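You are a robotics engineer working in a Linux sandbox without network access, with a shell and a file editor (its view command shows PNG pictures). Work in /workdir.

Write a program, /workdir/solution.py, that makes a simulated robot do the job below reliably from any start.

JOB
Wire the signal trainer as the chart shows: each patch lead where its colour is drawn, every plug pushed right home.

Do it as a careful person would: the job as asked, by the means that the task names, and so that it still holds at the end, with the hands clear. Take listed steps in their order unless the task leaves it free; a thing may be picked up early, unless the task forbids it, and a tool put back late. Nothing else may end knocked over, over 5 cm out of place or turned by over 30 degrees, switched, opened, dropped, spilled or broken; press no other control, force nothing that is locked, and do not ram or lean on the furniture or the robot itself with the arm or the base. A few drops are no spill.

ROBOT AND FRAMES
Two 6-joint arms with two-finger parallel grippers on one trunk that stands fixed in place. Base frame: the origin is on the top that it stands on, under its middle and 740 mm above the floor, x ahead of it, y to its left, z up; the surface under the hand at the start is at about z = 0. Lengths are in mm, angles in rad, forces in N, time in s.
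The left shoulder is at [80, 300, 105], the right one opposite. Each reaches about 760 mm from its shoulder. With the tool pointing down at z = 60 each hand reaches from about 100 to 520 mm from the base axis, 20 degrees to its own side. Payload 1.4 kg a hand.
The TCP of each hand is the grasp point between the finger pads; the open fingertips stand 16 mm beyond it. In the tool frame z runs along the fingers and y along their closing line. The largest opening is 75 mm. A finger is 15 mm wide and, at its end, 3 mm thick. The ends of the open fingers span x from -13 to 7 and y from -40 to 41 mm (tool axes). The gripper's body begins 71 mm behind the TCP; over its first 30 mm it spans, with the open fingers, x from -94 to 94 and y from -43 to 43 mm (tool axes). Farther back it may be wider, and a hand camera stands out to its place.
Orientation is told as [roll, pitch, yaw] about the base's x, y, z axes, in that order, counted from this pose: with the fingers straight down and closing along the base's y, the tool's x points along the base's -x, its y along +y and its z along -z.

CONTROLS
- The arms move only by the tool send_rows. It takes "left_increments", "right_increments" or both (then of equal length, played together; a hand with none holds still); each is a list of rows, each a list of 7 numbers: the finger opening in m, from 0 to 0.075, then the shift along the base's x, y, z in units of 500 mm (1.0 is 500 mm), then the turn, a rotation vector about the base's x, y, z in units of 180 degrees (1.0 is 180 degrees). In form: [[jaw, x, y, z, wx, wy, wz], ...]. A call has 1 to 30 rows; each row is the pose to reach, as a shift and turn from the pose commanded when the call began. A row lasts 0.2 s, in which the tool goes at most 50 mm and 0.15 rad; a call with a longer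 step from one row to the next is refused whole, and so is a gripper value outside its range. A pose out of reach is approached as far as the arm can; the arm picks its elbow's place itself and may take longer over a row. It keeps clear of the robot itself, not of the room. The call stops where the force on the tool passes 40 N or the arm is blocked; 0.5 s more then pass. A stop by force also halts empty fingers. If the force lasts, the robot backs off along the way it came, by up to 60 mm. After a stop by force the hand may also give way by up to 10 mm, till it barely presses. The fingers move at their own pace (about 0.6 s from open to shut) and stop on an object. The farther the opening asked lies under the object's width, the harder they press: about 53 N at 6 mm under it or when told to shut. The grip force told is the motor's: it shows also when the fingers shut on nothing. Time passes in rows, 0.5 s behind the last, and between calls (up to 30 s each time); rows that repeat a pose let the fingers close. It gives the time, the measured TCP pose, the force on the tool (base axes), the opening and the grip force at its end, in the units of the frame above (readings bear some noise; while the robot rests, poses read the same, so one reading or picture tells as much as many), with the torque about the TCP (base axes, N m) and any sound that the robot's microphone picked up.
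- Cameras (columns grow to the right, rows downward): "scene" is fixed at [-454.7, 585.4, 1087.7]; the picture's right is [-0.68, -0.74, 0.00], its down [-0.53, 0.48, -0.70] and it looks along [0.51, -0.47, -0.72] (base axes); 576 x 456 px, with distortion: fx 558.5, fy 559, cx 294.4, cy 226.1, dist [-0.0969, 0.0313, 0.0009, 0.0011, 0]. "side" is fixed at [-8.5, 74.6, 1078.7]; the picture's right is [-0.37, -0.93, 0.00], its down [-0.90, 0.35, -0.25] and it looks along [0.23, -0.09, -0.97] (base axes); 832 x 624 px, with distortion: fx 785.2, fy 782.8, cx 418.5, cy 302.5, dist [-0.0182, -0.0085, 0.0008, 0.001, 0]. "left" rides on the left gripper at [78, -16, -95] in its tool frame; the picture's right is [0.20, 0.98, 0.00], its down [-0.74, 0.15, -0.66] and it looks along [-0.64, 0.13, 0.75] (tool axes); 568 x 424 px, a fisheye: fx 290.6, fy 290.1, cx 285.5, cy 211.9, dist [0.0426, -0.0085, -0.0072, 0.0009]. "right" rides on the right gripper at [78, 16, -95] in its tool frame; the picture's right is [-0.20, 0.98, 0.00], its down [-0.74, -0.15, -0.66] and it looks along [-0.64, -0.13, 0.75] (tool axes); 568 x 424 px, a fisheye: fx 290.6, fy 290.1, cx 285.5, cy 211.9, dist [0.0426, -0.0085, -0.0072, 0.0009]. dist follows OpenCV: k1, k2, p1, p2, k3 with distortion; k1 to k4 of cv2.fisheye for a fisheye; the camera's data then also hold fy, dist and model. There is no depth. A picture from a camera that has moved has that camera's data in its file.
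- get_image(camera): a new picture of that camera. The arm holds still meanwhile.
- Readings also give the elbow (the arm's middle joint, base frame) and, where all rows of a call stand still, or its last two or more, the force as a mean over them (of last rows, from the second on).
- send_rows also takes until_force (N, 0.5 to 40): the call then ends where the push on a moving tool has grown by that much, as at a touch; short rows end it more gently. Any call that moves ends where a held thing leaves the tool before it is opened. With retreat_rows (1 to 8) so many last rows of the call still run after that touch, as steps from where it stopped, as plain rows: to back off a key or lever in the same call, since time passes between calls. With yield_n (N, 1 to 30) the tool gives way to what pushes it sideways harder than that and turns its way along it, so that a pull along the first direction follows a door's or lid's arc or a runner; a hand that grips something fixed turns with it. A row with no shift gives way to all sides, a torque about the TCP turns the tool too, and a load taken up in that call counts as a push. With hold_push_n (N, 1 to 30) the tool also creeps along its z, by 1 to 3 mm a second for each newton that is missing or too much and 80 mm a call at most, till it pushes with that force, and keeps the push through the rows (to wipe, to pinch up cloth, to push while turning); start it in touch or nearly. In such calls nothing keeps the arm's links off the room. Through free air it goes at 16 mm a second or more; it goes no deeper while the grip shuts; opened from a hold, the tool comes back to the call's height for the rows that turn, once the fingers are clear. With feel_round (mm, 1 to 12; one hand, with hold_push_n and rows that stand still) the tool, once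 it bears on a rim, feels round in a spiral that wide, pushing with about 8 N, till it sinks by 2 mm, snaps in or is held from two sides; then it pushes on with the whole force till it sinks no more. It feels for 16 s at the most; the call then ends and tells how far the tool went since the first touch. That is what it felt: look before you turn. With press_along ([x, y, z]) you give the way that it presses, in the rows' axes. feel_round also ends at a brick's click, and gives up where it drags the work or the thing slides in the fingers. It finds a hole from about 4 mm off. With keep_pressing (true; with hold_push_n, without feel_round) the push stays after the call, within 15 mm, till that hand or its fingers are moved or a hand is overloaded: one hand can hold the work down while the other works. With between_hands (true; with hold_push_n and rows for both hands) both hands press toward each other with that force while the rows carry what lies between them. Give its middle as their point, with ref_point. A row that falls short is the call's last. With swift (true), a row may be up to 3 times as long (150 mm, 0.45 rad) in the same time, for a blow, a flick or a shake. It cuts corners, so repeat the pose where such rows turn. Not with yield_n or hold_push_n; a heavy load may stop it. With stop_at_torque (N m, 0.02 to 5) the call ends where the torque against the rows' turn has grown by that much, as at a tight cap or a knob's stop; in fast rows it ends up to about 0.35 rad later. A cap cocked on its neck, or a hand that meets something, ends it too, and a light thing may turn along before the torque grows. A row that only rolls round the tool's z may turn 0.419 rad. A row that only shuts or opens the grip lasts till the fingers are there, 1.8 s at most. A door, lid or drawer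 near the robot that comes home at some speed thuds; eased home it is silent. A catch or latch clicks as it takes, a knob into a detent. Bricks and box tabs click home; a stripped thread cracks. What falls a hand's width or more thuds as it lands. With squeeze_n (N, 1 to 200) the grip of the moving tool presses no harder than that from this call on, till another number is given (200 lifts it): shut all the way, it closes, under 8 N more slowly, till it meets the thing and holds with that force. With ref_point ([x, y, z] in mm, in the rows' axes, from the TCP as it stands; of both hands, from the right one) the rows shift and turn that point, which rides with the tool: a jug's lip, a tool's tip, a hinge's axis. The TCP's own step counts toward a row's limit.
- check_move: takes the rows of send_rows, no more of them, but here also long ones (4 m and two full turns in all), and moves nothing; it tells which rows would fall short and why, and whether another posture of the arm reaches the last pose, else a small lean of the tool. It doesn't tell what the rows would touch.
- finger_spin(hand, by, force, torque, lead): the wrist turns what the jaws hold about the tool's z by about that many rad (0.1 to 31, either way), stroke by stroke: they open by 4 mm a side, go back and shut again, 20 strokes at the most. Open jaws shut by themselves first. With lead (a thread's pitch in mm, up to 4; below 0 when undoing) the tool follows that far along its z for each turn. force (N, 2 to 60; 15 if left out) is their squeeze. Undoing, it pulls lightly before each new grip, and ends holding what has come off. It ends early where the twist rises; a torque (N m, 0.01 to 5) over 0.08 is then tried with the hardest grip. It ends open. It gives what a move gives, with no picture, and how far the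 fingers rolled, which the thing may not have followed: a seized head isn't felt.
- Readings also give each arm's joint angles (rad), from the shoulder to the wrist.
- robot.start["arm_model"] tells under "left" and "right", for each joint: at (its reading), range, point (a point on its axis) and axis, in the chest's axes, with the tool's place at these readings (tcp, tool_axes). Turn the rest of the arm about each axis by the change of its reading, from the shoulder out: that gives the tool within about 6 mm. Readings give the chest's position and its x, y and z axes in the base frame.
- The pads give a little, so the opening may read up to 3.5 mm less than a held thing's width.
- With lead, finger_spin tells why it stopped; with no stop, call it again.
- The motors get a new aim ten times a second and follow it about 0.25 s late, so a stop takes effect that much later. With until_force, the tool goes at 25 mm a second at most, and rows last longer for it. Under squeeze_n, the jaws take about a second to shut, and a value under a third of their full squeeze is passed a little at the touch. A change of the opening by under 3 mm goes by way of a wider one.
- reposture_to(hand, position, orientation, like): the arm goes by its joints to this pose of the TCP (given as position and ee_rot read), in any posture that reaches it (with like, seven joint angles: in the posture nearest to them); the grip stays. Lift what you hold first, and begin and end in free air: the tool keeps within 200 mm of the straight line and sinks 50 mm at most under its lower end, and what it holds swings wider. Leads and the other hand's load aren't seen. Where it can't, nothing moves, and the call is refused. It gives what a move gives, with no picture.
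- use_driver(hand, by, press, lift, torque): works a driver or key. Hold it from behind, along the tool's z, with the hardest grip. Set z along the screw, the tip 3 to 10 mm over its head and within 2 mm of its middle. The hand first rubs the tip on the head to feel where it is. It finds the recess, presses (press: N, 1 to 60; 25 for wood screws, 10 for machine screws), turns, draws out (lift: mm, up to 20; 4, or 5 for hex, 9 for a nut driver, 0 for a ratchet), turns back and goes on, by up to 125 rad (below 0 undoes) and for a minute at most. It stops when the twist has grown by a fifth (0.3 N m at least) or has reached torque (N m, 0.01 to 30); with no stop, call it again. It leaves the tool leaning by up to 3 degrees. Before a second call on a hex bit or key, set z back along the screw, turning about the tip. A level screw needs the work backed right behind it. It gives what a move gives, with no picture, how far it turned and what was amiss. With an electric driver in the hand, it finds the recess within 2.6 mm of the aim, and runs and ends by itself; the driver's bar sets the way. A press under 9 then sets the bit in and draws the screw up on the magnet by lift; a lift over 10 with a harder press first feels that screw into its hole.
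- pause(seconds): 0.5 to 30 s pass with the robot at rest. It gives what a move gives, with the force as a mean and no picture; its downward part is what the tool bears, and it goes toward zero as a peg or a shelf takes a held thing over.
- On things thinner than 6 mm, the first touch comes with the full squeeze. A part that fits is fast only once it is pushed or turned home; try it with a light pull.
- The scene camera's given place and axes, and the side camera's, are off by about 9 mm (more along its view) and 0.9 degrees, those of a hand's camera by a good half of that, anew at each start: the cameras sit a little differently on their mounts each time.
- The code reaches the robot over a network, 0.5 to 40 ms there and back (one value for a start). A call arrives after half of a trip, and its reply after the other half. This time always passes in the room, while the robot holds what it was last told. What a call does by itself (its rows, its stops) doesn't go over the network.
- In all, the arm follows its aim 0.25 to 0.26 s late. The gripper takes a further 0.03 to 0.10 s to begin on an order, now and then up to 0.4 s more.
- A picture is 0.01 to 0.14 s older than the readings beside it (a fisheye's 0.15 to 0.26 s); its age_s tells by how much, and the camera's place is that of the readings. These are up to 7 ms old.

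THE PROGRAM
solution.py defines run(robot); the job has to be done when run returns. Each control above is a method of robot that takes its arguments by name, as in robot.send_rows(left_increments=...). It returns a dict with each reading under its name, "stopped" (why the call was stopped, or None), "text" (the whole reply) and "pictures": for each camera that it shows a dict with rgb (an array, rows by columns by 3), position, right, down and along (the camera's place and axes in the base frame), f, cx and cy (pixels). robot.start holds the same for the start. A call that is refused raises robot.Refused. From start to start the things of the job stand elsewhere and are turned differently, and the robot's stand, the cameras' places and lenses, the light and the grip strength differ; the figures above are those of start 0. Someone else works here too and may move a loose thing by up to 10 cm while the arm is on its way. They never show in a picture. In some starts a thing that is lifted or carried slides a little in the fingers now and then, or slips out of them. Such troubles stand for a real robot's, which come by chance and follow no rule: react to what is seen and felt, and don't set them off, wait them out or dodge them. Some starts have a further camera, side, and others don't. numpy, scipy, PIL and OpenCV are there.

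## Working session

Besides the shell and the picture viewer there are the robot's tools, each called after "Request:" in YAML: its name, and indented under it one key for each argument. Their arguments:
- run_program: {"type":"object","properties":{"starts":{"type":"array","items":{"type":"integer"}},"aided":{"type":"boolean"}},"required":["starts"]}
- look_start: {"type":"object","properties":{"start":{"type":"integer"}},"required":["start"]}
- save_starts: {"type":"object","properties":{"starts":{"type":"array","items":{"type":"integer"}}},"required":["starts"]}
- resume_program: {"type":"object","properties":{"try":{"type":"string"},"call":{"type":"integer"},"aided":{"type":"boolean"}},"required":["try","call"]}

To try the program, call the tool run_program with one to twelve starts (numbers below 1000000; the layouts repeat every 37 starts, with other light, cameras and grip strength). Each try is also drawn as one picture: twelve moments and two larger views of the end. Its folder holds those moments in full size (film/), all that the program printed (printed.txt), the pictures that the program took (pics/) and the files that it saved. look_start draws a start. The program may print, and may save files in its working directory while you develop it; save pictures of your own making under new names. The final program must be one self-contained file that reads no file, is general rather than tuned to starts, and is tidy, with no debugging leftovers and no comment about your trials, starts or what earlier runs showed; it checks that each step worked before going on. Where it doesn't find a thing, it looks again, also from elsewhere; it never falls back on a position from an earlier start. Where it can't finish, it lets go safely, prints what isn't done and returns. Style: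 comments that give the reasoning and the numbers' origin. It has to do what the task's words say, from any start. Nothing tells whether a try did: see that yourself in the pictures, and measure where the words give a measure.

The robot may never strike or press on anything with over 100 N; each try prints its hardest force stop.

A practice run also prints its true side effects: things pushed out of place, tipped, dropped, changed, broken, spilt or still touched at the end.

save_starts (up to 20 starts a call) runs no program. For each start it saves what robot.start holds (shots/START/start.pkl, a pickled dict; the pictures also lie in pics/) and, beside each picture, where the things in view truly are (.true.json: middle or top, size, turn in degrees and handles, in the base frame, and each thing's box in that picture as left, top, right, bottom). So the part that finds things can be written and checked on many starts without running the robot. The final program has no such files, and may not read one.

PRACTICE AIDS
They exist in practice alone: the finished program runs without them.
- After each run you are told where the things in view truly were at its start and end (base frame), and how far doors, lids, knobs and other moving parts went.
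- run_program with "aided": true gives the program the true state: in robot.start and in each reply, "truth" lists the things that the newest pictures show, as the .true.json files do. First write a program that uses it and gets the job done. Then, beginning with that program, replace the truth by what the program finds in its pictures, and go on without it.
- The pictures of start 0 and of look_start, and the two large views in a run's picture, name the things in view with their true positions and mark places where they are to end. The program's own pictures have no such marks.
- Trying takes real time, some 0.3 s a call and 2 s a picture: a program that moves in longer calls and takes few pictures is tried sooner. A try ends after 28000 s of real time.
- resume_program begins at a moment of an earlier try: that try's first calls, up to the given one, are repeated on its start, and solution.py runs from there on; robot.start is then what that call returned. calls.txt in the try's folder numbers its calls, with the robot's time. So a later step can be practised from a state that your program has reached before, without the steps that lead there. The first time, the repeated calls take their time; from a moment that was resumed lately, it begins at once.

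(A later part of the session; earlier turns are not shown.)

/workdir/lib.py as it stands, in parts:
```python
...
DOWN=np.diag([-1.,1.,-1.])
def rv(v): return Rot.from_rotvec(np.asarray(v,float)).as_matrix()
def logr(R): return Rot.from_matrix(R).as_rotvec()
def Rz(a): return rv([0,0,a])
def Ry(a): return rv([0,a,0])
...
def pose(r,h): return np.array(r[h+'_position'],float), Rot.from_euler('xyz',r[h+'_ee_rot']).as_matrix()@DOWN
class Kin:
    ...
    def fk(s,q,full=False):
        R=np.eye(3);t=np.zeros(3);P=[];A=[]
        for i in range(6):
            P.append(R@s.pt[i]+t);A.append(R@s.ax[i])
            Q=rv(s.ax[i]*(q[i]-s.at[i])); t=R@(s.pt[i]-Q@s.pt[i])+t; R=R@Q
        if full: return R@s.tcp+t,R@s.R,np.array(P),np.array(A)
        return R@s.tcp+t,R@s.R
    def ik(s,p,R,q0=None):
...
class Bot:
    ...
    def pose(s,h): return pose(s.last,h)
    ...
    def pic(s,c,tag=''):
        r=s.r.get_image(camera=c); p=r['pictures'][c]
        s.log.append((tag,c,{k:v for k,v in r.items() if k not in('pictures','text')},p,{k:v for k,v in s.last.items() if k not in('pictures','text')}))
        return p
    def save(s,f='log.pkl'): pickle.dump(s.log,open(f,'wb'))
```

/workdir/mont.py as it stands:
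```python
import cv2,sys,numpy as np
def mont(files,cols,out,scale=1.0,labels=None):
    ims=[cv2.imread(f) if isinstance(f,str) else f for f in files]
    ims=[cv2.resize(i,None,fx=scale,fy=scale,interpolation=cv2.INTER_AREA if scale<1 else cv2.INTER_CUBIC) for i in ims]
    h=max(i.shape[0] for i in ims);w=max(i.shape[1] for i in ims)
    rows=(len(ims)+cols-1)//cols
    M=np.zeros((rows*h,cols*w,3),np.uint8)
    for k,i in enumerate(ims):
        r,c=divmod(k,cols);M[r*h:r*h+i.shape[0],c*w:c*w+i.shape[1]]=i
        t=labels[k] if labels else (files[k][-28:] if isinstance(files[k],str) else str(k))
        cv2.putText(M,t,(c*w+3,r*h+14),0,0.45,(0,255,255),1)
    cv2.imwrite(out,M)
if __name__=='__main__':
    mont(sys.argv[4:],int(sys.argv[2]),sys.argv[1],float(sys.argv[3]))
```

View /workdir/v/a.png

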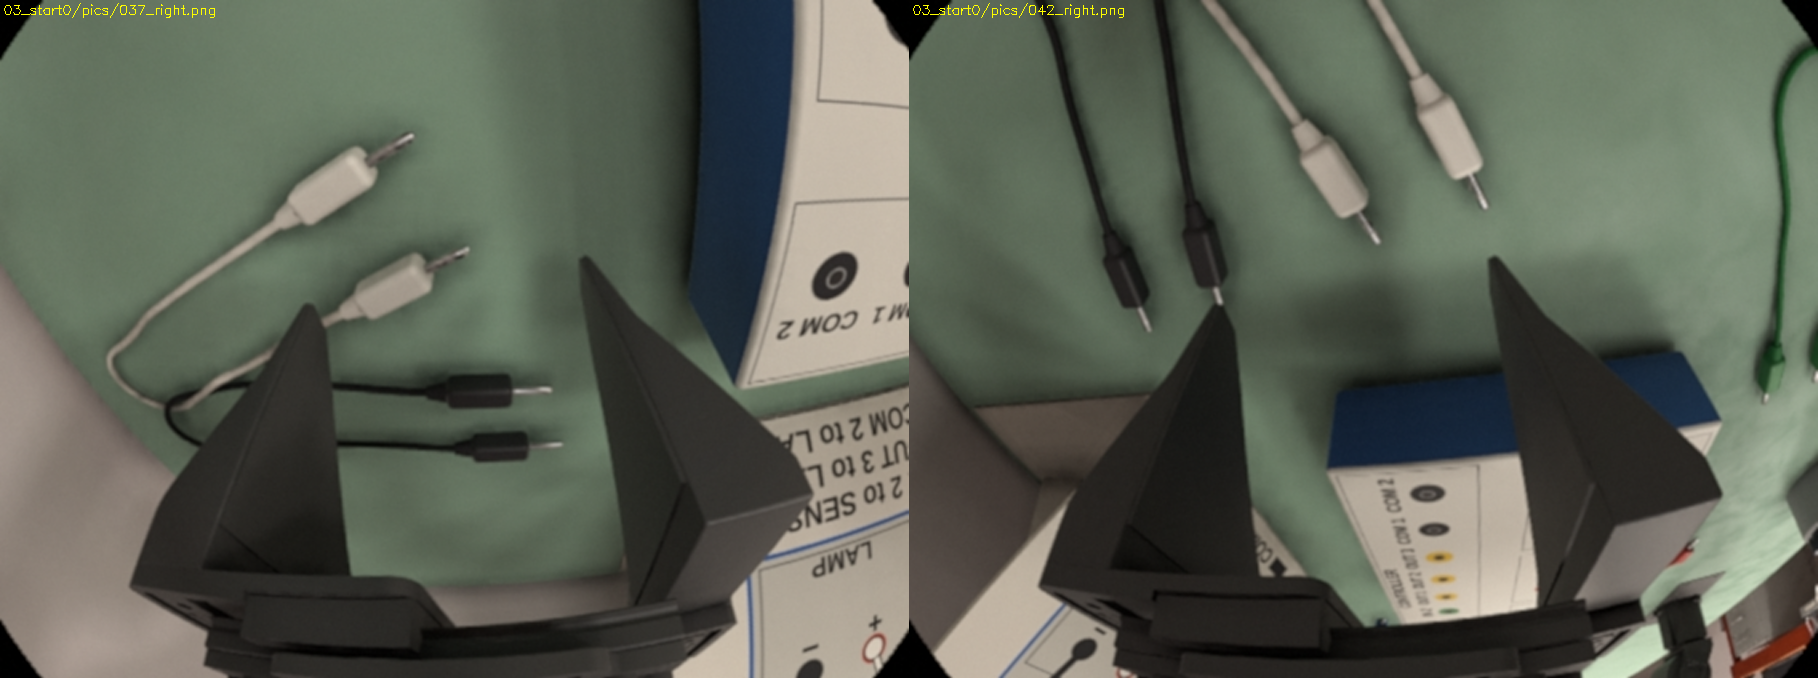

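```bash
cd /workdir; cat >> lib.py <<'E'

class Cam:
    """columns of R: right, down, along"""
    def __init__(s,p,t=None,R=None):
        s.p=p; s.rgb=p.get('rgb'); s.t=np.array(p['position'],float) if t is None else t
        s.R=Rot.from_matrix(np.array([p['right'],p['down'],p['along']]).T).as_matrix() if R is None else R
        s.K=np.array([[p['f'],0,p['cx']],[0,p.get('fy',p['f']),p['cy']],[0,0,1.]]); s.D=np.array(p.get('dist',[0]*5),float); s.fish=p.get('model')=='fisheye'
    def pc(s,c):
        x,y,z=c[...,0],c[...,1],c[...,2]
        if s.fish:
            r=np.hypot(x,y)+1e-9; th=np.arctan2(r,z); t2=th*th; k=s.D
            m=th*(1+t2*(k[0]+t2*(k[1]+t2*(k[2]+t2*k[3]))))/r; u,v=x*m,y*m
        else:
            x=x/z;y=y/z;r2=x*x+y*y;k1,k2,p1,p2,k3=s.D; m=1+r2*(k1+r2*(k2+r2*k3))
            u=x*m+2*p1*x*y+p2*(r2+2*x*x); v=y*m+p1*(r2+2*y*y)+2*p2*x*y
        return np.stack([u*s.K[0,0]+s.K[0,2],v*s.K[1,1]+s.K[1,2]],-1)
    def proj(s,P): return s.pc((np.asarray(P,float)-s.t)@s.R)
    def rayc(s,uv):
        uv=np.asarray(uv,float); a=uv.reshape(-1,1,2)
        if s.fish:
            x=(a[:,0,0]-s.K[0,2])/s.K[0,0];y=(a[:,0,1]-s.K[1,2])/s.K[1,1];d=np.hypot(x,y)+1e-9;th=d.copy();k=s.D
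            for _ in range(8): t2=th*th; th=d/(1+t2*(k[0]+t2*(k[1]+t2*(k[2]+t2*k[3]))))
            r=np.stack([x/d*np.sin(th),y/d*np.sin(th),np.cos(th)],-1)
        else:
            n=cv2.undistortPoints(a,s.K,s.D)[:,0]; r=np.c_[n,np.ones(len(n))]; r/=np.linalg.norm(r,axis=1)[:,None]
        return r.reshape(uv.shape[:-1]+(3,))
    def ray(s,uv): return s.rayc(uv)@s.R.T
    def onz(s,uv,z):
        r=s.ray(uv); return s.t+r*((z-s.t[2])/r[...,2:3])
    def ortho(s,x0,x1,y0,y1,z,res=1.0,T=None):
        X,Y=np.meshgrid(np.arange(x1,x0,-res),np.arange(y1,y0,-res),indexing='ij'); P=np.stack([X,Y,np.full_like(X,z,dtype=float)],-1)
        if T is not None: P=P@T[1].T+T[0]
        uv=s.proj(P).astype(np.float32); return cv2.remap(s.rgb,uv[...,0],uv[...,1],cv2.INTER_CUBIC)
E
cat > ba.py <<'E'
from lib import *
from scipy.optimize import least_squares
L=pickle.load(open('runs/003_start0/log.pkl','rb'))
# ids 0..7 controller 24V..COM2 ; 8 M+,9 M-,10 S+,11 S-,12 L+,13 L-
obs={0:{7:(208,103),6:(257,113),5:(307,124),4:(353,136),3:(395,148),2:(431,160),1:(462,171),0:(489,180),13:(236,8),12:(299,21),11:(387,48),10:(436,68),9:(494,98),8:(523,115)},
1:{7:(145,194),5:(231,173),4:(283,161),3:(338,150),2:(394,141),1:(446,133),0:(492,127),13:(106,111),12:(153,91),11:(247,58),10:(320,40),9:(427,25),8:(488,24)},
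2:{7:(133,224),5:(224,205),4:(281,194),3:(341,183),2:(402,172),1:(457,163),0:(505,156),13:(84,142),12:(135,121),11:(240,86),10:(324,66),9:(447,49),8:(512,49)},
3:{7:(151,206),5:(234,191),4:(284,182),3:(336,174),2:(387,166),1:(436,159),0:(479,154),13:(120,125),12:(168,109),11:(257,85),10:(324,72),9:(421,61),8:(477,59)},
4:{7:(111,53),6:(144,91),5:(179,130),4:(212,166),3:(242,199),2:(269,227),1:(292,251),0:(311,271),12:(234,40),11:(290,115),10:(320,160),9:(355,213)},
5:{7:(170,70),6:(186,121),5:(202,166),4:(216,203),3:(228,235),2:(239,261),1:(248,284),0:(256,302),13:(280,61),12:(290,121),11:(301,193),10:(307,230),9:(313,273),8:(316,295)},
6:{7:(227,230),6:(252,208),5:(281,181),4:(316,150),3:(356,116),2:(399,79),1:(443,43),0:(484,11),13:(162,183),12:(184,151),11:(232,88),10:(275,39)},
7:{7:(47,120),6:(109,118),5:(175,120),4:(239,126),3:(295,132),2:(343,139),1:(383,146),0:(415,152),13:(25,24),12:(124,19),11:(284,40),10:(366,62),9:(445,94),8:(479,110)}}
def refine(img,uv):
    # centre of the coloured ring: blob that differs from the panel
    u,v=uv; r=26; x0=max(0,u-r);y0=max(0,v-r); w=img[y0:v+r,x0:u+r].astype(float)
    bg=np.percentile(w.reshape(-1,3),75,axis=0); d=np.linalg.norm((w-bg)/bg,axis=2)
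    from scipy import ndimage as N
    ref=np.percentile(d[max(0,v-y0-6):v-y0+7,max(0,u-x0-6):u-x0+7],40)
    m=N.binary_opening(N.binary_fill_holes(d>ref*0.5),iterations=2); l,n=N.label(m); k=l[v-y0,u-x0]
    if k==0: return None
    yy,xx=np.nonzero(l==k); c=np.array([xx.mean()+x0,yy.mean()+y0])
    return c if np.linalg.norm(c-uv)<2.5 else None
O=[]
for i,o in obs.items():
    for k,uv in o.items():
        c=refine(L[i][3]['rgb'],uv)
        if c is not None: O.append((i,k,c))
print(len(O))
cams=[Cam(l[3]) for l in L]
X0=np.array([np.mean([cams[i].onz(c,40)[:2] for i,kk,c in O if kk==k],0) for k in range(14)])
def f(x):
    X=np.c_[x[:28].reshape(14,2),np.full(14,x[28])]; r=[]
    cs={i:Cam(L[i][3],cams[i].t+x[29+6*i:32+6*i],rv(x[32+6*i:35+6*i])@cams[i].R) for i in obs}
    for i,k,c in O: r+=list(cs[i].proj(X[k])-c)
    r+=list(x[29:].reshape(-1,6)[:,:3].ravel()/100)+list(x[29:].reshape(-1,6)[:,3:].ravel())
    return np.array(r)
s=least_squares(f,np.r_[X0.ravel(),40,np.zeros(48)],loss='soft_l1',f_scale=0.5);x=s.x
print('rms',np.sqrt(np.mean(s.fun[:2*len(O)]**2)),'z',x[28])
X=x[:28].reshape(14,2);u=(X[0]-X[7]);print(np.linalg.norm(u)/7,np.degrees(np.arctan2(u[1],u[0])));sc=210/np.linalg.norm(u);u/=np.linalg.norm(u);v=np.array([u[1],-u[0]])
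print(np.c_[(X-X[:8].mean(0))@v,(X-X[:8].mean(0))@u]*sc, X[:8].mean(0))
for i in obs: print(i,x[29+6*i:32+6*i],np.degrees(x[32+6*i:35+6*i]),L[i][4]['right_joint angles'])
i=1;c=Cam(L[i][3],cams[i].t+x[29+6*i:32+6*i],rv(x[32+6*i:35+6*i])@cams[i].R)
T=(np.r_[X[:8].mean(0),x[28]],np.array([[v[0],u[0],0],[v[1],u[1],0],[0,0,sc]])/sc)
ims=[]
for i in (5,4):
    c=Cam(L[i][3],cams[i].t+x[29+6*i:32+6*i],rv(x[32+6*i:35+6*i])@cams[i].R); ims.append(c.ortho(-130,50,-150,150,0,1/3,T))
cv2.imwrite('v/a.png',np.hstack(ims)[...,::-1])
E
python3 ba.py
```

```text
103
rms 0.12557026702083998 z 52.48609783228565
36.23463779197317 91.87148656801348
[[  -0.01  105.13]
 [  -0.01   75.06]
 [   0.01   44.91]
 [   0.05   14.92]
 [  -0.04  -15.13]
 [   0.01  -45.1 ]
 [  -0.01  -74.94]
 [  -0.01 -104.87]
 [ -57.31   97.83]
 [ -57.34   65.11]
 [ -57.31   16.11]
 [ -57.29  -16.42]
 [ -57.25  -65.18]
 [ -57.14  -97.61]] [364.36 -47.52]
0 [ 2.76 -1.72  1.35] [-1.13 -2.38  0.33] [0.546, 0.483, 0.0, 1.127, 1.522, 1.555, 0.075]
1 [ 1.97 -0.88 -1.32] [-1.22 -1.83  1.03] [0.639, 0.539, 0.0, 1.173, 1.431, 1.567, 0.667]
2 [ 2.6   0.59 -3.11] [-1.13 -1.88  0.65] [0.654, 0.476, 0.0, 1.361, 1.276, 1.573, 0.667]
3 [ 0.45  2.48 -3.19] [-1.13 -2.49  1.27] [0.632, 0.564, 0.0, 1.126, 1.522, 1.506, 0.618]
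4 [-4.53  0.72  1.46] [-1.02 -1.88  0.2 ] [0.829, 0.419, 0.0, 1.286, 1.429, 1.573, -0.394]
5 [-4.65 -1.12  4.54] [-1.07 -2.32  0.88] [0.759, 0.204, 0.0, 1.581, 1.351, 1.571, -0.883]
6 [ 0.2  -1.54 -2.75] [-1.14 -2.54  1.65] [0.613, 0.414, 0.0, 1.304, 1.443, 1.583, 1.244]
7 [1.19 1.48 3.03] [-0.28 -1.09 -0.59] [0.756, -0.031, 0.0, 2.023, 0.527, 1.653, 0.105]
```

View /workdir/v/a.png

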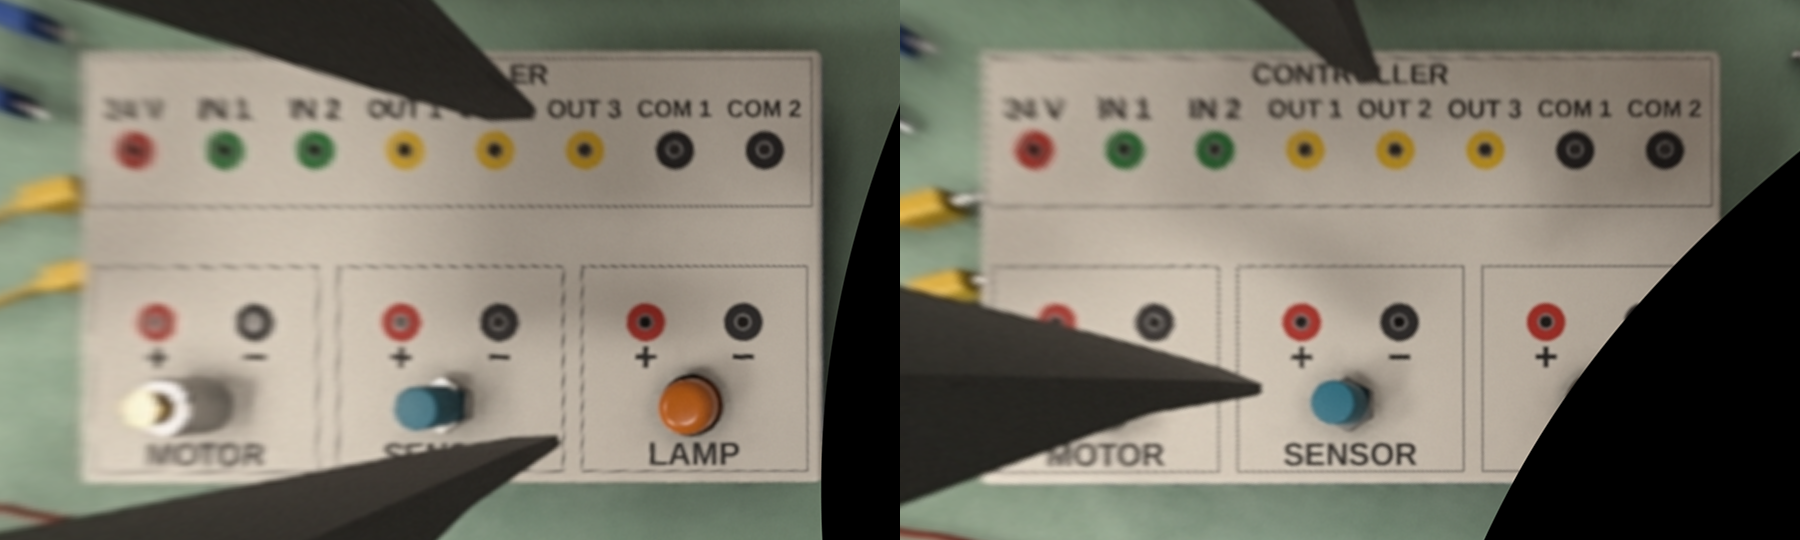

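```bash
cd /workdir; cat > solution.py <<'E'
import os,sys
sys.path.insert(0,'/workdir')
from lib import *
def run(robot):
    b=Bot(robot); h='right'; K=Kin(robot.start,h)
    rec=[]; st={'q':K.at.copy()}
    def goq(q,hold=0):
        p0,R0=K.fk(st['q']); p1,R1=K.fk(q)
        n=max(1,int(np.ceil(max(np.linalg.norm(p1-p0)/35,np.linalg.norm(logr(R1@R0.T))/0.11))))
        rows=[]
        for k in list(range(1,n+1))+[n]*hold:
            p,R=K.fk(st['q']+(q-st['q'])*k/n); rows.append([0.075,*((p-p0)/500),*(logr(R@R0.T)/np.pi)])
        r=b.last=robot.send_rows(right_increments=[[float(x) for x in w] for w in rows]); st['q']=q.copy()
        rec.append((q.copy(),np.array(r[h+'_joint angles'])[K.k],r[h+'_force'],r[h+'_ft_torque'],r[h+'_position'],r[h+'_ee_rot']))
    q0=K.ik(np.array([335,-70,115.]),Rz(0.3)@Ry(-0.15)@DOWN)[0]; print(q0)
    goq(q0); b.pic(h,len(rec)-1)
    amp=np.array([1,1,1,3,3,3])*0.002
    seq=list(range(0,16))+list(range(15,-16,-1))+list(range(-15,1))
    for i,k in enumerate(seq):
        goq(q0+amp*k*np.array([1,1,1,1,1,1]))
        if i%4==0: b.pic(h,len(rec)-1)
    # dither
    b.save(); pickle.dump(rec,open('rec.pkl','wb'))
    for r in rec[::2]: print(((r[0]-q0)*1000).round(),((r[1]-r[0])*1000).round(),r[2])
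E
```

```text
(no output)
```

Request:
run_program:
  starts: [0]

```text
start 0: the program ran to its end; ended at 49 s after 81 calls; force stops 0; side effects: none; picture: runs/004_start0/film.png
truly, at the start (base frame, mm): red patch lead middle [176.0, 173.0, 3.0]; red banana plug middle [140.0, 76.0, 6.0], turned -105.0 degrees; red banana plug middle [179.0, 69.0, 6.0], turned -107.0 degrees; green patch lead middle [174.0, -263.0, 3.0]; green banana plug middle [128.0, -171.0, 6.0], turned -65.0 degrees; green banana plug middle [166.0, -160.0, 6.0], turned -74.0 degrees; yellow patch lead middle [316.0, 271.0, 3.0]; yellow banana plug middle [323.0, 168.0, 6.0], turned -59.0 degrees; yellow banana plug middle [362.0, 178.0, 6.0], turned -78.0 degrees; white patch lead middle [393.0, -386.0, 4.0]; white banana plug middle [339.0, -294.0, 6.0], turned -90.0 degrees; white banana plug middle [378.0, -286.0, 6.0], turned 125.0 degrees; blue patch lead middle [456.0, 305.0, 3.0]; blue banana plug middle [407.0, 214.0, 6.0], turned -110.0 degrees; blue banana plug middle [445.0, 202.0, 6.0], turned -102.0 degrees; black patch lead middle [447.0, -365.0, 4.0]
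truly, at the end (base frame, mm): red patch lead middle [176.0, 173.0, 3.0]; red banana plug middle [140.0, 76.0, 6.0], turned -105.0 degrees; red banana plug middle [179.0, 69.0, 6.0], turned -107.0 degrees; green patch lead middle [174.0, -263.0, 3.0]; green banana plug middle [128.0, -171.0, 6.0], turned -65.0 degrees; green banana plug middle [166.0, -160.0, 6.0], turned -74.0 degrees; yellow patch lead middle [316.0, 271.0, 3.0]; yellow banana plug middle [323.0, 168.0, 6.0], turned -59.0 degrees; yellow banana plug middle [362.0, 178.0, 6.0], turned -78.0 degrees; white patch lead middle [393.0, -386.0, 4.0]; white banana plug middle [339.0, -294.0, 6.0], turned -90.0 degrees; white banana plug middle [378.0, -286.0, 6.0], turned 125.0 degrees; blue patch lead middle [456.0, 305.0, 3.0]; blue banana plug middle [407.0, 214.0, 6.0], turned -110.0 degrees; blue banana plug middle [445.0, 202.0, 6.0], turned -102.0 degrees; black patch lead middle [447.0, -365.0, 4.0]
[0.68 0.36 1.42 1.22 1.63 0.37]
[0. 0. 0. 0. 0. 0.] [ -5.  28. -16.  16. -19. -25.] [7.2, 5.5, 2.6]
[2. 2. 2. 6. 6. 6.] [ -2.  23. -13.   3. -14. -13.] [3.6, 2.9, 0.9]
[ 6.  6.  6. 18. 18. 18.] [ -4.  19.  -5.  -9. -14. -15.] [6.5, 3.5, 2.0]
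[10. 10. 10. 30. 30. 30.] [ -8.  15.  -3. -14. -14. -11.] [6.2, 4.3, 0.9]
[14. 14. 14. 42. 42. 42.] [ -5.  11.  -7.  -7. -10.  -6.] [1.4, 0.3, -0.8]
[18. 18. 18. 54. 54. 54.] [ -9.   7. -11. -14. -15. -13.] [2.6, 0.4, -0.1]
[22. 22. 22. 66. 66. 66.] [-10.   3. -15. -12. -15. -11.] [0.9, -0.4, 0.9]
[26. 26. 26. 78. 78. 78.] [-10.  -1. -16. -13. -13. -10.] [4.1, 0.6, 2.7]
[30. 30. 30. 90. 90. 90.] [ -9.  -5. -13. -15. -18. -15.] [3.1, 1.1, 2.2]
[28. 28. 28. 84. 84. 84.] [ -7.  -3.  -7. -11. -12.  -8.] [2.8, 0.9, 3.2]
[24. 24. 24. 72. 72. 72.] [-3.  1. -3.  1.  0.  4.] [2.5, 1.9, 2.0]
[20. 20. 20. 60. 60. 60.] [ 1.  5.  1. 12.  9. 13.] [0.9, 1.9, 0.8]
[16. 16. 16. 48. 48. 48.] [ 2.  9.  5.  6. 10. 13.] [3.0, 3.4, 2.1]
[12. 12. 12. 36. 36. 36.] [ 6. 13.  7. 13. 14. 18.] [0.3, 0.3, -0.3]
[ 8.  8.  8. 24. 24. 24.] [ 8. 15. 11. 13. 15. 12.] [2.1, 2.2, -0.5]
[ 4.  4.  4. 12. 12. 12.] [10. 19. 15. 16. 13. 10.] [0.3, 1.8, -1.9]
[0. 0. 0. 0. 0. 0.] [ 9. 23. 19.  9.  9.  8.] [0.8, 3.8, -0.6]
[ -4.  -4.  -4. -12. -12. -12.] [ 8. 22. 21. 12. 13. 12.] [-0.4, 1.7, -2.7]
[ -8.  -8.  -8. -24. -24. -24.] [12. 26. 16. 22. 16. 15.] [-2.3, 1.2, -3.0]
[-12. -12. -12. -36. -36. -36.] [12. 21. 20. 15. 14. 11.] [0.6, 2.3, -2.0]
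[-16. -16. -16. -48. -48. -48.] [ 9. 22. 17. 18. 14. 11.] [0.6, 2.0, -2.3]
[-20. -20. -20. -60. -60. -60.] [10. 24. 11. 15. 14.  7.] [1.7, 3.6, -0.9]
[-24. -24. -24. -72. -72. -72.] [ 8. 28. 13. 18. 13. 12.] [0.8, 1.5, -2.7]
[-28. -28. -28. -84. -84. -84.] [ 7. 25. 17. 11. 10. 12.] [1.5, 2.3, -1.3]
[-30. -30. -30. -90. -90. -90.] [ 9. 25. 19. 13. 12. 14.] [0.8, 1.6, -2.6]
[-26. -26. -26. -78. -78. -78.] [ 5. 16. 15. -2.  4.  2.] [3.2, 3.0, 0.4]
[-22. -22. -22. -66. -66. -66.] [  5.  12.  11. -13.  -7.  -8.] [1.7, 0.5, -2.1]
[-18. -18. -18. -54. -54. -54.] [ -1.   8.   7. -16. -17. -13.] [0.3, 0.2, -2.0]
[-14. -14. -14. -42. -42. -42.] [ -2.   4.   3. -21. -13. -11.] [3.2, 2.1, 1.0]
[-10. -10. -10. -30. -30. -30.] [ -6.   0.  -1. -17. -16. -12.] [1.6, -0.4, 0.0]
[ -6.  -6.  -6. -18. -18. -18.] [ -8.  -4.  -3. -20. -16. -12.] [1.1, -0.1, 1.1]
[-2. -2. -2. -6. -6. -6.] [-10.  -6.  -9. -10. -16. -12.] [0.2, -1.9, 0.3]
```

```bash
cd /workdir; cat > panel.py <<'E'
from lib import *
from scipy import ndimage as N
from scipy.optimize import least_squares
TOP=50.
SOCK=np.array([[0,129-258/7*i,0] for i in range(8)]+[[-70.4,y,0] for y in(120,80,20,-20,-80,-120)],float)
SCOL='rggyyykkrkrkrk'
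RING=8.0
def sample(img,uv):
    sh=uv.shape[:-1]; uv=uv.reshape(sh[0],-1,2).astype(np.float32)
    return cv2.remap(img,uv[...,0],uv[...,1],cv2.INTER_LINEAR).reshape(sh+img.shape[2:])
def ring_maps(o,res):
    """o: ortho picture; returns map per colour of how much each spot looks like a socket"""
    o=np.log(o.astype(np.float32)+12)
    n=int(13/res)+1; yy,xx=np.mgrid[-n:n+1,-n:n+1]*res; r=np.hypot(xx,yy); a=np.arctan2(yy,xx)
    def mean(m,im): m=m.astype(np.float32); return cv2.filter2D(im,-1,m/m.sum())
    ins=[];outs=[]
    for k in range(6):
        sec=np.cos(a-k*np.pi/3)>0.8
        ins.append(mean(sec&(r>2.9)&(r<6.7),o)); outs.append(mean(sec&(r>9.3)&(r<12.5),o))
    ins=np.array(ins);outs=np.array(outs)
    c=np.sort((outs-ins)[...,2],0); s=np.clip((c[0]+c[1]+c[2])/3,0,0.45)/0.45
    d=np.median(outs-ins,0); d=d/(np.linalg.norm(d,axis=-1,keepdims=True)+1e-3)
    ref={'r':(.13,.7,.7),'g':(.72,.36,.6),'y':(.02,.2,.98),'k':(.58,.58,.58)}
    return {k:s*np.clip(1-np.linalg.norm(d-np.array(v,np.float32),axis=-1)/0.55,0,1) for k,v in ref.items()}
def grid(x0,x1,y0,y1,res,z=0.):
    X,Y=np.meshgrid(np.arange(x0,x1,res),np.arange(y0,y1,res),indexing='ij'); return np.stack([X,Y,np.full(X.shape,z)],-1)
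def find_coarse(cams):
    res=2.;G=grid(100,560,-760,460,res,TOP); M={k:0 for k in 'rgyk'}
    best=None
    for c in cams:
        m=ring_maps(sample(c.rgb,c.proj(G)),res)
        m={k:cv2.dilate(v,np.ones((3,3))) for k,v in m.items()}
        for yaw in np.radians(np.arange(-40,40.1,1.5)):
            S=SOCK@Rz(yaw).T; tot=0
            for p,k in zip(S,SCOL): tot=tot+np.roll(m[k],(-int(round(p[0]/res)),-int(round(p[1]/res))),(0,1))
            i=np.unravel_index(tot.argmax(),tot.shape)
            if best is None or tot[i]>best[0]: best=(tot[i],G[i],yaw)
    return best
def ring_edges(cam,span):
    """edge points of every ring, searched along radii; cam is in the panel frame"""
    a=np.arange(32)*np.pi/16; u=np.c_[np.cos(a),np.sin(a),0*a]; rr=np.arange(-span-1,span+1.01,0.25)+RING
    P=SOCK[:,None,None]+u[None,:,None]*rr[None,None,:,None]
    v=np.log(sample(cam.rgb.astype(np.float32),cam.proj(P))[...,2]+40)
    g=N.gaussian_filter1d(v,1.6,axis=2,order=1,mode='nearest')[...,4:-4]*4; k=g.argmax(2); kk=np.clip(k,1,g.shape[2]-2)
    t=lambda j:np.take_along_axis(g,(kk+j)[...,None],2)[...,0]
    r=rr[4:-4][kk]+0.25*np.clip(0.5*(t(-1)-t(1))/(t(-1)-2*t(0)+t(1)-1e-9),-1,1)
    ok=(k==kk)&(t(0)>0.10)
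    return r,ok,u
def ring_centres(cam,span=2.5):
    r,ok,u=ring_edges(cam,span); out={}
    for i in range(14):
        if ok[i].sum()<14: continue
        A=np.c_[u[:,:2],np.ones(32)]; w=ok[i]*1.
        for s in(1.5,1,.6,.4,.3):
            x=np.linalg.lstsq(np.vstack([A*w[:,None],[0,0,1]]),np.r_[(r[i]-RING)*w,0],rcond=None)[0]; e=r[i]-RING-A@x; w=ok[i]/(1+(e/s)**2)
        n=(ok[i]&(abs(e)<0.4)).sum()
        if n>=20 and abs(x[2])<0.9: out[i]=(cam.proj(SOCK[i]+[x[0],x[1],0]),n,x[2])
    return out
def solve_pose(cam,prior,P,uv,w,st,sr,scale):
    def mk(x): return Cam(cam.p,prior.t+x[:3],rv(x[3:])@prior.R)
    def f(x):
        e=(mk(x).proj(P)-uv)*w[:,None]; n=np.linalg.norm(e,axis=1,keepdims=True)/scale
        return np.r_[(e*np.sqrt(np.log1p(n*n))/(n+1e-9)*scale/0.3).ravel(),x[:3]/st,x[3:]/sr]
    x=least_squares(f,np.r_[cam.t-prior.t,logr(cam.R@prior.R.T)],x_scale=[1,1,1,.01,.01,.01]).x
    return mk(x)
def track(prior,reach=24,st=8.,sr=0.05):
    res=1.;G=grid(-110-reach,30+reach,-150-reach,150+reach,res); m=ring_maps(sample(prior.rgb,prior.proj(G)),res)
    ij=np.round((SOCK[:,:2]-G[0,0,:2])/res).astype(int); wide={k:cv2.GaussianBlur(cv2.dilate(v,np.ones((9,9))),(0,0),2) for k,v in m.items()}
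    best=None
    for yaw in np.radians([0,-3,3,-6,6]):
      for sc in(1,.94,1.06):
        q=np.round(((SOCK-SOCK.mean(0))@Rz(yaw).T*sc+SOCK.mean(0)-G[0,0])[:,:2]/res).astype(int); q=np.clip(q,reach,np.array(G.shape[:2])-reach-1)
        tot=sum(wide[k][i-reach:i+reach+1,j-reach:j+reach+1] for (i,j),k in zip(q,SCOL))
        o=np.unravel_index(tot.argmax(),tot.shape)
        if best is None or tot[o]>best[0]+0.05: best=(tot[o],q+np.array(o)-reach)
    P=[];uv=[]
    for s,(i,j),k in zip(SOCK,best[1],SCOL):
        i0,j0=max(i-8,0),max(j-8,0); w=m[k][i0:i+9,j0:j+9]
        if w.size and w.max()>0.25:
            a,b=N.center_of_mass(w>0.9*w.max()); P.append(s); uv.append(prior.proj(G[0,0]+[(i0+a)*res,(j0+b)*res,0]))
    if len(P)<3: return None,{}
    cam=solve_pose(prior,prior,np.array(P),np.array(uv),np.full(len(P),.3),st,sr,3.)
    for span in(3,2):
        c=ring_centres(cam,span)
        if len(c)<3: return None,c
        cam=solve_pose(cam,prior,SOCK[list(c)],np.array([v[0] for v in c.values()]),np.ones(len(c)),st,sr,.5)
    return cam,c
def inframe(p,t,R):
    c=Cam(p); return Cam(p,R.T@(c.t-t),R.T@c.R)
if __name__=='__main__':
    import time
    for s in range(27):
        d=pickle.load(open(f'shots/{s}/start.pkl','rb')); t=time.time(); o=[]
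        for n in('scene','side'):
            b=find_coarse([Cam(d['pictures'][n])]); o.append(f'{b[0]:.1f} {b[1][:2]} {np.degrees(b[2]):.1f}')
        print(s,o,round(time.time()-t,1))
E
python3 panel.py
cat > t1.py <<'E'
from panel import *
L=pickle.load(open('runs/004_start0/log.pkl','rb')); rec=pickle.load(open('runs/004_start0/rec.pkl','rb'))
t=np.array([364.,-47.5,50]);R=Rz(np.radians(1.9))
for l in L:
    pr=inframe(l[3],t,R); c,o=track(pr)
    e=[np.linalg.norm(c.proj(SOCK[i])-v[0]) for i,v in o.items()]
    p,Rt=pose(l[4],'right'); p=R.T@(p-t); D=c.R@pr.R.T
    print(l[0],len(o),np.round(np.mean(e),2),round(np.mean([v[2] for v in o.values()]),2),'cam',c.t-pr.t,'tcp',D@(p-pr.t)+c.t-p,np.degrees(logr(D)),((rec[l[0]][1]-rec[l[0]][0])*1000).round())
E
python3 t1.py
```

```text
0 ['9.5 [368. -32.] 0.5', '10.1 [366. -40.] 0.5'] 0.5
1 ['11.4 [434. -64.] 0.5', '11.0 [428. -60.] -1.0'] 0.5
2 ['12.3 [408. -50.] 8.0', '9.5 [404. -40.] 8.0'] 0.5
3 ['11.1 [ 388. -358.] 2.0', '11.8 [ 376. -362.] 2.0'] 0.5
4 ['11.2 [ 318. -310.] 0.5', '7.6 [ 302. -314.] 0.5'] 0.5
5 ['7.3 [384. -30.] 9.5', '8.3 [406. -28.] 11.0'] 0.5
6 ['9.7 [346. -56.] -4.0', '8.9 [364. -46.] -4.0'] 0.5
7 ['10.7 [ 402. -372.] 0.5', '9.1 [ 396. -332.] 2.0'] 0.5
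8 ['6.7 [ 354. -352.] -7.0', '7.6 [ 354. -322.] -8.5'] 0.5
9 ['7.6 [ 460. -342.] 0.5', '10.6 [ 482. -342.] 0.5'] 0.5
10 ['9.5 [338.   8.] 3.5', '5.1 [354.   4.] 3.5'] 0.5
11 ['10.2 [ 398. -320.] 5.0', '10.0 [ 392. -330.] 5.0'] 0.5
12 ['11.0 [ 402. -362.] 0.5', '9.2 [ 354. -344.] -1.0'] 0.5
13 ['10.8 [ 388. -422.] -1.0', '12.3 [ 388. -414.] -1.0'] 0.5
14 ['11.0 [ 416. -422.] 9.5', '10.3 [ 382. -398.] 8.0'] 0.5
15 ['7.6 [ 328. -324.] -1.0', '11.3 [ 300. -334.] -1.0'] 0.5
16 ['11.0 [416. -58.] 0.5', '10.9 [414. -42.] 0.5'] 0.5
17 ['6.6 [ 438. -392.] -2.5', '9.2 [ 432. -404.] -1.0'] 0.5
18 ['10.6 [432. -68.] -5.5', '5.0 [418. -70.] -4.0'] 0.5
19 ['11.3 [ 322. -376.] 0.5', '6.7 [ 302. -364.] 0.5'] 0.5
20 ['6.9 [ 442. -332.] -4.0', '10.4 [ 466. -338.] -4.0'] 0.5
21 ['8.9 [348.  24.] 12.5', '9.9 [320.  18.] 12.5'] 0.5
22 ['11.7 [320. -48.] 8.0', '11.3 [336. -46.] 8.0'] 0.5
23 ['8.0 [370. -50.] 2.0', '10.2 [358. -54.] 2.0'] 0.5
24 ['10.6 [ 372. -288.] 2.0', '13.0 [ 356. -292.] 2.0'] 0.5
25 ['6.6 [ 448. -382.] -7.0', '7.6 [ 472. -380.] -7.0'] 0.5
26 ['11.7 [ 330. -378.] -2.5', '10.2 [ 334. -344.] -2.5'] 0.5
0 14 0.09 -0.52 cam [ 11.61 -14.78  -0.59] tcp [ 13.45 -17.77   1.07] [-1.86 -1.22 -0.14] [ -5.  28. -16.  16. -19. -25.]
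1 14 0.08 -0.56 cam [-1.26  1.92 -1.74] tcp [1.54 1.44 1.28] [-1.12 -2.    0.72] [ -2.  25. -11.   9. -13. -14.]
5 14 0.09 -0.56 cam [ 0.21  0.6  -1.92] tcp [3.11 0.93 1.33] [-0.84 -2.06  0.96] [ -6.  17.  -7. -12. -13. -12.]
9 13 0.06 -0.55 cam [-0.08  0.37 -2.25] tcp [3.15 0.14 1.29] [-0.87 -2.2   0.65] [ -7.   9.  -9. -10.  -9.  -7.]
13 13 0.07 -0.56 cam [-0.11  0.1  -2.33] tcp [ 3.23 -0.21  1.31] [-0.9  -2.24  0.63] [ -8.   1. -16. -14. -16. -13.]
17 13 0.07 -0.58 cam [-0.15 -0.3  -2.62] tcp [ 3.4  -0.46  1.2 ] [-0.86 -2.34  0.71] [ -9.  -5.  -9. -15. -18. -14.]
21 13 0.08 -0.58 cam [-0.34 -0.32 -2.81] tcp [ 3.14 -0.87  0.95] [-1.05 -2.3   0.63] [-1.  3. -1.  7.  4. 10.]
25 13 0.08 -0.57 cam [-1.17  0.78 -3.  ] tcp [ 2.34 -0.14  0.8 ] [-1.22 -2.34  0.56] [ 4. 11.  7. 10. 13. 12.]
29 14 0.07 -0.58 cam [-2.1   1.43 -2.96] tcp [1.34 0.69 0.73] [-1.27 -2.33  0.71] [ 8. 19. 13. 17. 16. 13.]
33 14 0.07 -0.57 cam [-2.11  1.48 -3.28] tcp [ 0.47  0.57 -0.51] [-1.52 -1.82  0.82] [11. 20. 21.  9. 15. 12.]
37 14 0.07 -0.56 cam [-2.49  2.64 -2.31] tcp [0.48 1.29 0.84] [-1.62 -2.13  0.62] [10. 26. 18. 20. 11. 12.]
41 14 0.09 -0.54 cam [-2.14  2.21 -1.98] tcp [0.41 0.89 0.77] [-1.52 -1.92  0.48] [11. 24.  9. 23. 16. 12.]
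45 14 0.08 -0.53 cam [-2.24  2.72 -1.02] tcp [-0.24  1.12  1.01] [-1.67 -1.58  0.41] [10. 26. 15. 15. 16. 15.]
49 14 0.08 -0.53 cam [-1.17  3.46 -0.88] tcp [0.91 2.39 1.44] [-1.42 -1.72  0.48] [ 5. 18. 17.  4.  6.  8.]
53 14 0.08 -0.53 cam [-0.36  2.88  0.2 ] tcp [1.99 2.52 3.08] [-0.96 -1.95  0.54] [  1.  10.   9. -15. -13. -10.]
57 14 0.07 -0.53 cam [ 0.99  2.22 -0.48] tcp [3.78 2.4  3.05] [-0.65 -2.22  0.63] [ -4.   2.   1. -15. -14.  -8.]
61 14 0.08 -0.55 cam [ 0.76  1.41 -0.18] tcp [3.56 1.02 3.18] [-0.79 -2.12  0.42] [ -8.  -4.  -7. -12. -15. -11.]
```

```bash
cd /workdir; sed -i 's/^RING=8.0/RING=7.5/' panel.py; cat > arm.py <<'E'
from lib import *
PLAY=np.array([9,15,15,14,14,12])*1e-3
class Arm:
    def __init__(s,bot,h):
        s.b=bot;s.h=h;s.K=Kin(bot.r.start,h);s.lag=np.zeros(6);s.jaw=75.;s.read(bot.r.start)
    def read(s,r):
        s.r=r; s.p,s.R=pose(r,s.h); s.q=np.array(r[s.h+'_joint angles'])[s.K.k]; s.w=r[s.h+'_width']; s.F=np.array(r[s.h+'_force'])
    def send(s,Q,jaw=None,hold=1,**kw):
        """Q: joint aims"""
        if jaw is not None: s.jaw=jaw
        q0=s.q+s.lag; p0,R0=s.K.fk(q0); rows=[]
        for q in list(Q)+[Q[-1]]*hold:
            p,R=s.K.fk(q); rows.append([s.jaw/1000,*((p-p0)/500),*(logr(R@R0.T)/np.pi)])
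        old=s.q; r=s.b.last=s.b.r.send_rows(**{s.h+'_increments':[[float(x) for x in w] for w in rows]},**kw); s.read(r)
        s.lag=np.clip(Q[-1]-s.q,-PLAY,PLAY)
        last=Q[-1]-(Q[-2] if len(Q)>1 else q0); moved=(abs(s.q-old)>0.02)&(abs(last)>0.004)
        s.lag[moved]=(PLAY*np.sign(last))[moved]
        if r['stopped']: print('   stop:',r['stopped'])
        for k in r:
            if 'reach' in k or 'sound' in k or 'heard' in k: print('   ',k,r[k])
        return r
    def aims(s,path,tol=0.002):
        out=[];lag=s.lag.copy();q=s.q.copy()
        for n in path:
            m=abs(n-q)>tol; lag[m]=(PLAY*np.sign(n-q))[m]; q[m]=n[m]; out.append(q+lag)
        return out
    def steps(s,Q,step,ang):
        out=[];q=s.q+s.lag
        for n in Q:
            (p0,R0),(p1,R1)=s.K.fk(q),s.K.fk(n)
            k=int(max(np.linalg.norm(p1-p0)/step,np.linalg.norm(logr(R1@R0.T))/ang))+1
            out+=[q+(n-q)*(i+1)/k for i in range(k)]; q=n
        return out
    def run(s,path,step=35,ang=0.11,hold=1,**kw):
        Q=s.steps(s.aims(path),step,ang)
        while len(Q)>30-hold:
            s.send(Q[:25],hold=0,**kw); Q=Q[25:]
        return s.send(Q,hold=hold,**kw)
    def ik(s,p,R,q0=None):
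        # readings and model differ a little: carry the present difference along
        pm,Rm=s.K.fk(s.q); q,e,m=s.K.ik(np.array(p)+pm-s.p,R@s.R.T@Rm,s.q if q0 is None else q0)
        if e>1: print('   IK err',round(e,1),q)
        return q
    def joint(s,p,R,**kw): return s.run([s.ik(p,R)],**kw)
    def line(s,p,R=None,seg=12,**kw):
        R=s.R if R is None else R; w=logr(R@s.R.T); d=np.array(p)-s.p
        n=int(max(np.linalg.norm(d)/seg,np.linalg.norm(w)/0.09))+1; path=[];q=s.q
        for i in range(1,n+1): q=s.ik(s.p+d*i/n,rv(w*i/n)@s.R,q); path.append(q)
        return s.run(path,**kw)
    def grip(s,jaw,**kw): return s.send([s.q+s.lag],jaw=jaw,hold=0,**kw)
    def show(s,t=''): print(t,'t',s.r['time'],s.p,'rot',s.r[s.h+'_ee_rot'],'F',s.F,'w',s.w,s.r[s.h+'_finger_force'],'q',s.q)
def frame(z,x):
    z=np.array(z,float);z/=np.linalg.norm(z);x=np.array(x,float);x=x-z*(x@z);x/=np.linalg.norm(x);return np.c_[x,np.cross(z,x),z]
Z=np.array([0,0,1.])
def tilted(d,t):
    """camera side toward d; t>0: camera side up (fingers point toward d)"""
    d=np.array([d[0],d[1],0.]);d/=np.linalg.norm(d);t=np.radians(t)
    return frame(-Z*np.cos(t)+d*np.sin(t),d)
E
cat > solution.py <<'E'
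import os,sys
sys.path.insert(0,'/workdir')
from arm import *
def plugs(b):
    r=b.r.get_image(camera='side')
    for t in r['truth']:
        if 'white' in t['name']: print('     ',t)
def run(robot):
    b=Bot(robot); A=Arm(b,'right'); L=Arm(b,'left')
    # profile of the fingers, seen by the other hand
    A.joint([330,-120,135],tilted([-1,0],0),jaw=12); A.show()
    L.joint([345,130,150],tilted([0,1],-50),jaw=75); L.show()
    b.pic('left'); b.pic('right'); b.pic('side')
    A.grip(0); b.pic('right'); A.grip(30); b.pic('right')
    d=np.array([-.33,.94,0]); c=np.array([339,-294,6])-3*d
    R=tilted(d,30)
    A.joint(c+[0,0,110],R); A.line(c+[0,0,45],R); A.line(c+[0,0,45],R); A.show(); b.pic('right')
    L.joint([345,-30,150],tilted([-.3,1],-55))
    b.pic('left')
    b.save()
E
```

```text
(no output)
```

Request:
run_program:
  starts: [0]
  aided: true

```text
start 0: the program ran to its end; ended at 16 s after 15 calls; force stops 0; side effects: none; picture: runs/005_start0/film.png
truly, at the start (base frame, mm): red patch lead middle [176.0, 173.0, 3.0]; red banana plug middle [140.0, 76.0, 6.0], turned -105.0 degrees; red banana plug middle [179.0, 69.0, 6.0], turned -107.0 degrees; green patch lead middle [174.0, -263.0, 3.0]; green banana plug middle [128.0, -171.0, 6.0], turned -65.0 degrees; green banana plug middle [166.0, -160.0, 6.0], turned -74.0 degrees; yellow patch lead middle [316.0, 271.0, 3.0]; yellow banana plug middle [323.0, 168.0, 6.0], turned -59.0 degrees; yellow banana plug middle [362.0, 178.0, 6.0], turned -78.0 degrees; white patch lead middle [393.0, -386.0, 4.0]; white banana plug middle [339.0, -294.0, 6.0], turned -90.0 degrees; white banana plug middle [378.0, -286.0, 6.0], turned 125.0 degrees; blue patch lead middle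 [456.0, 305.0, 3.0]; blue banana plug middle [407.0, 214.0, 6.0], turned -110.0 degrees; blue banana plug middle [445.0, 202.0, 6.0], turned -102.0 degrees; black patch lead middle [447.0, -365.0, 4.0]
truly, at the end (base frame, mm): red patch lead middle [176.0, 173.0, 3.0]; red banana plug middle [140.0, 76.0, 6.0], turned -105.0 degrees; red banana plug middle [179.0, 69.0, 6.0], turned -107.0 degrees; green patch lead middle [174.0, -263.0, 3.0]; green banana plug middle [128.0, -171.0, 6.0], turned -65.0 degrees; green banana plug middle [166.0, -160.0, 6.0], turned -74.0 degrees; yellow patch lead middle [316.0, 271.0, 3.0]; yellow banana plug middle [323.0, 168.0, 6.0], turned -59.0 degrees; yellow banana plug middle [362.0, 178.0, 6.0], turned -78.0 degrees; white patch lead middle [393.0, -386.0, 4.0]; white banana plug middle [339.0, -294.0, 6.0], turned -90.0 degrees; white banana plug middle [378.0, -286.0, 6.0], turned 125.0 degrees; blue patch lead middle [456.0, 305.0, 3.0]; blue banana plug middle [407.0, 214.0, 6.0], turned -110.0 degrees; blue banana plug middle [445.0, 202.0, 6.0], turned -102.0 degrees; black patch lead middle [447.0, -365.0, 4.0]
 t 2.0 [ 331.7 -119.2  130.7] rot [-0.002, 0.005, 0.012] F [7.4 3.  2.9] w 12.0 0.1 q [0.52 0.36 1.37 1.41 1.57 0.51]
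 t 6.1 [345.5 130.6 148.9] rot [-0.012, -0.862, -1.557] F [6.1 1.1 3.1] w 75.0 0.1 q [ 0.25  0.01  1.83  1.03  0.74 -1.19]
 t 14.6 [ 339.7 -294.8   49.6] rot [0.0, 0.527, -1.225] F [-1.2 -0.8  2.3] w 30.0 0.1 q [-0.33  0.45  1.78  1.26  1.17  0.83]
```

```bash
cd /workdir; cat > lastpics.sh <<'E'
#!/bin/bash
# usage: lastpics.sh cols scale [glob]
d=$(ls -d runs/* | tail -1); python3 mont.py v/a.png $1 $2 $(ls $d/pics/*${3}.png | grep -v '/000_')
E
chmod +x lastpics.sh; ./lastpics.sh 3 1 't'
```

```text
(no output)
```

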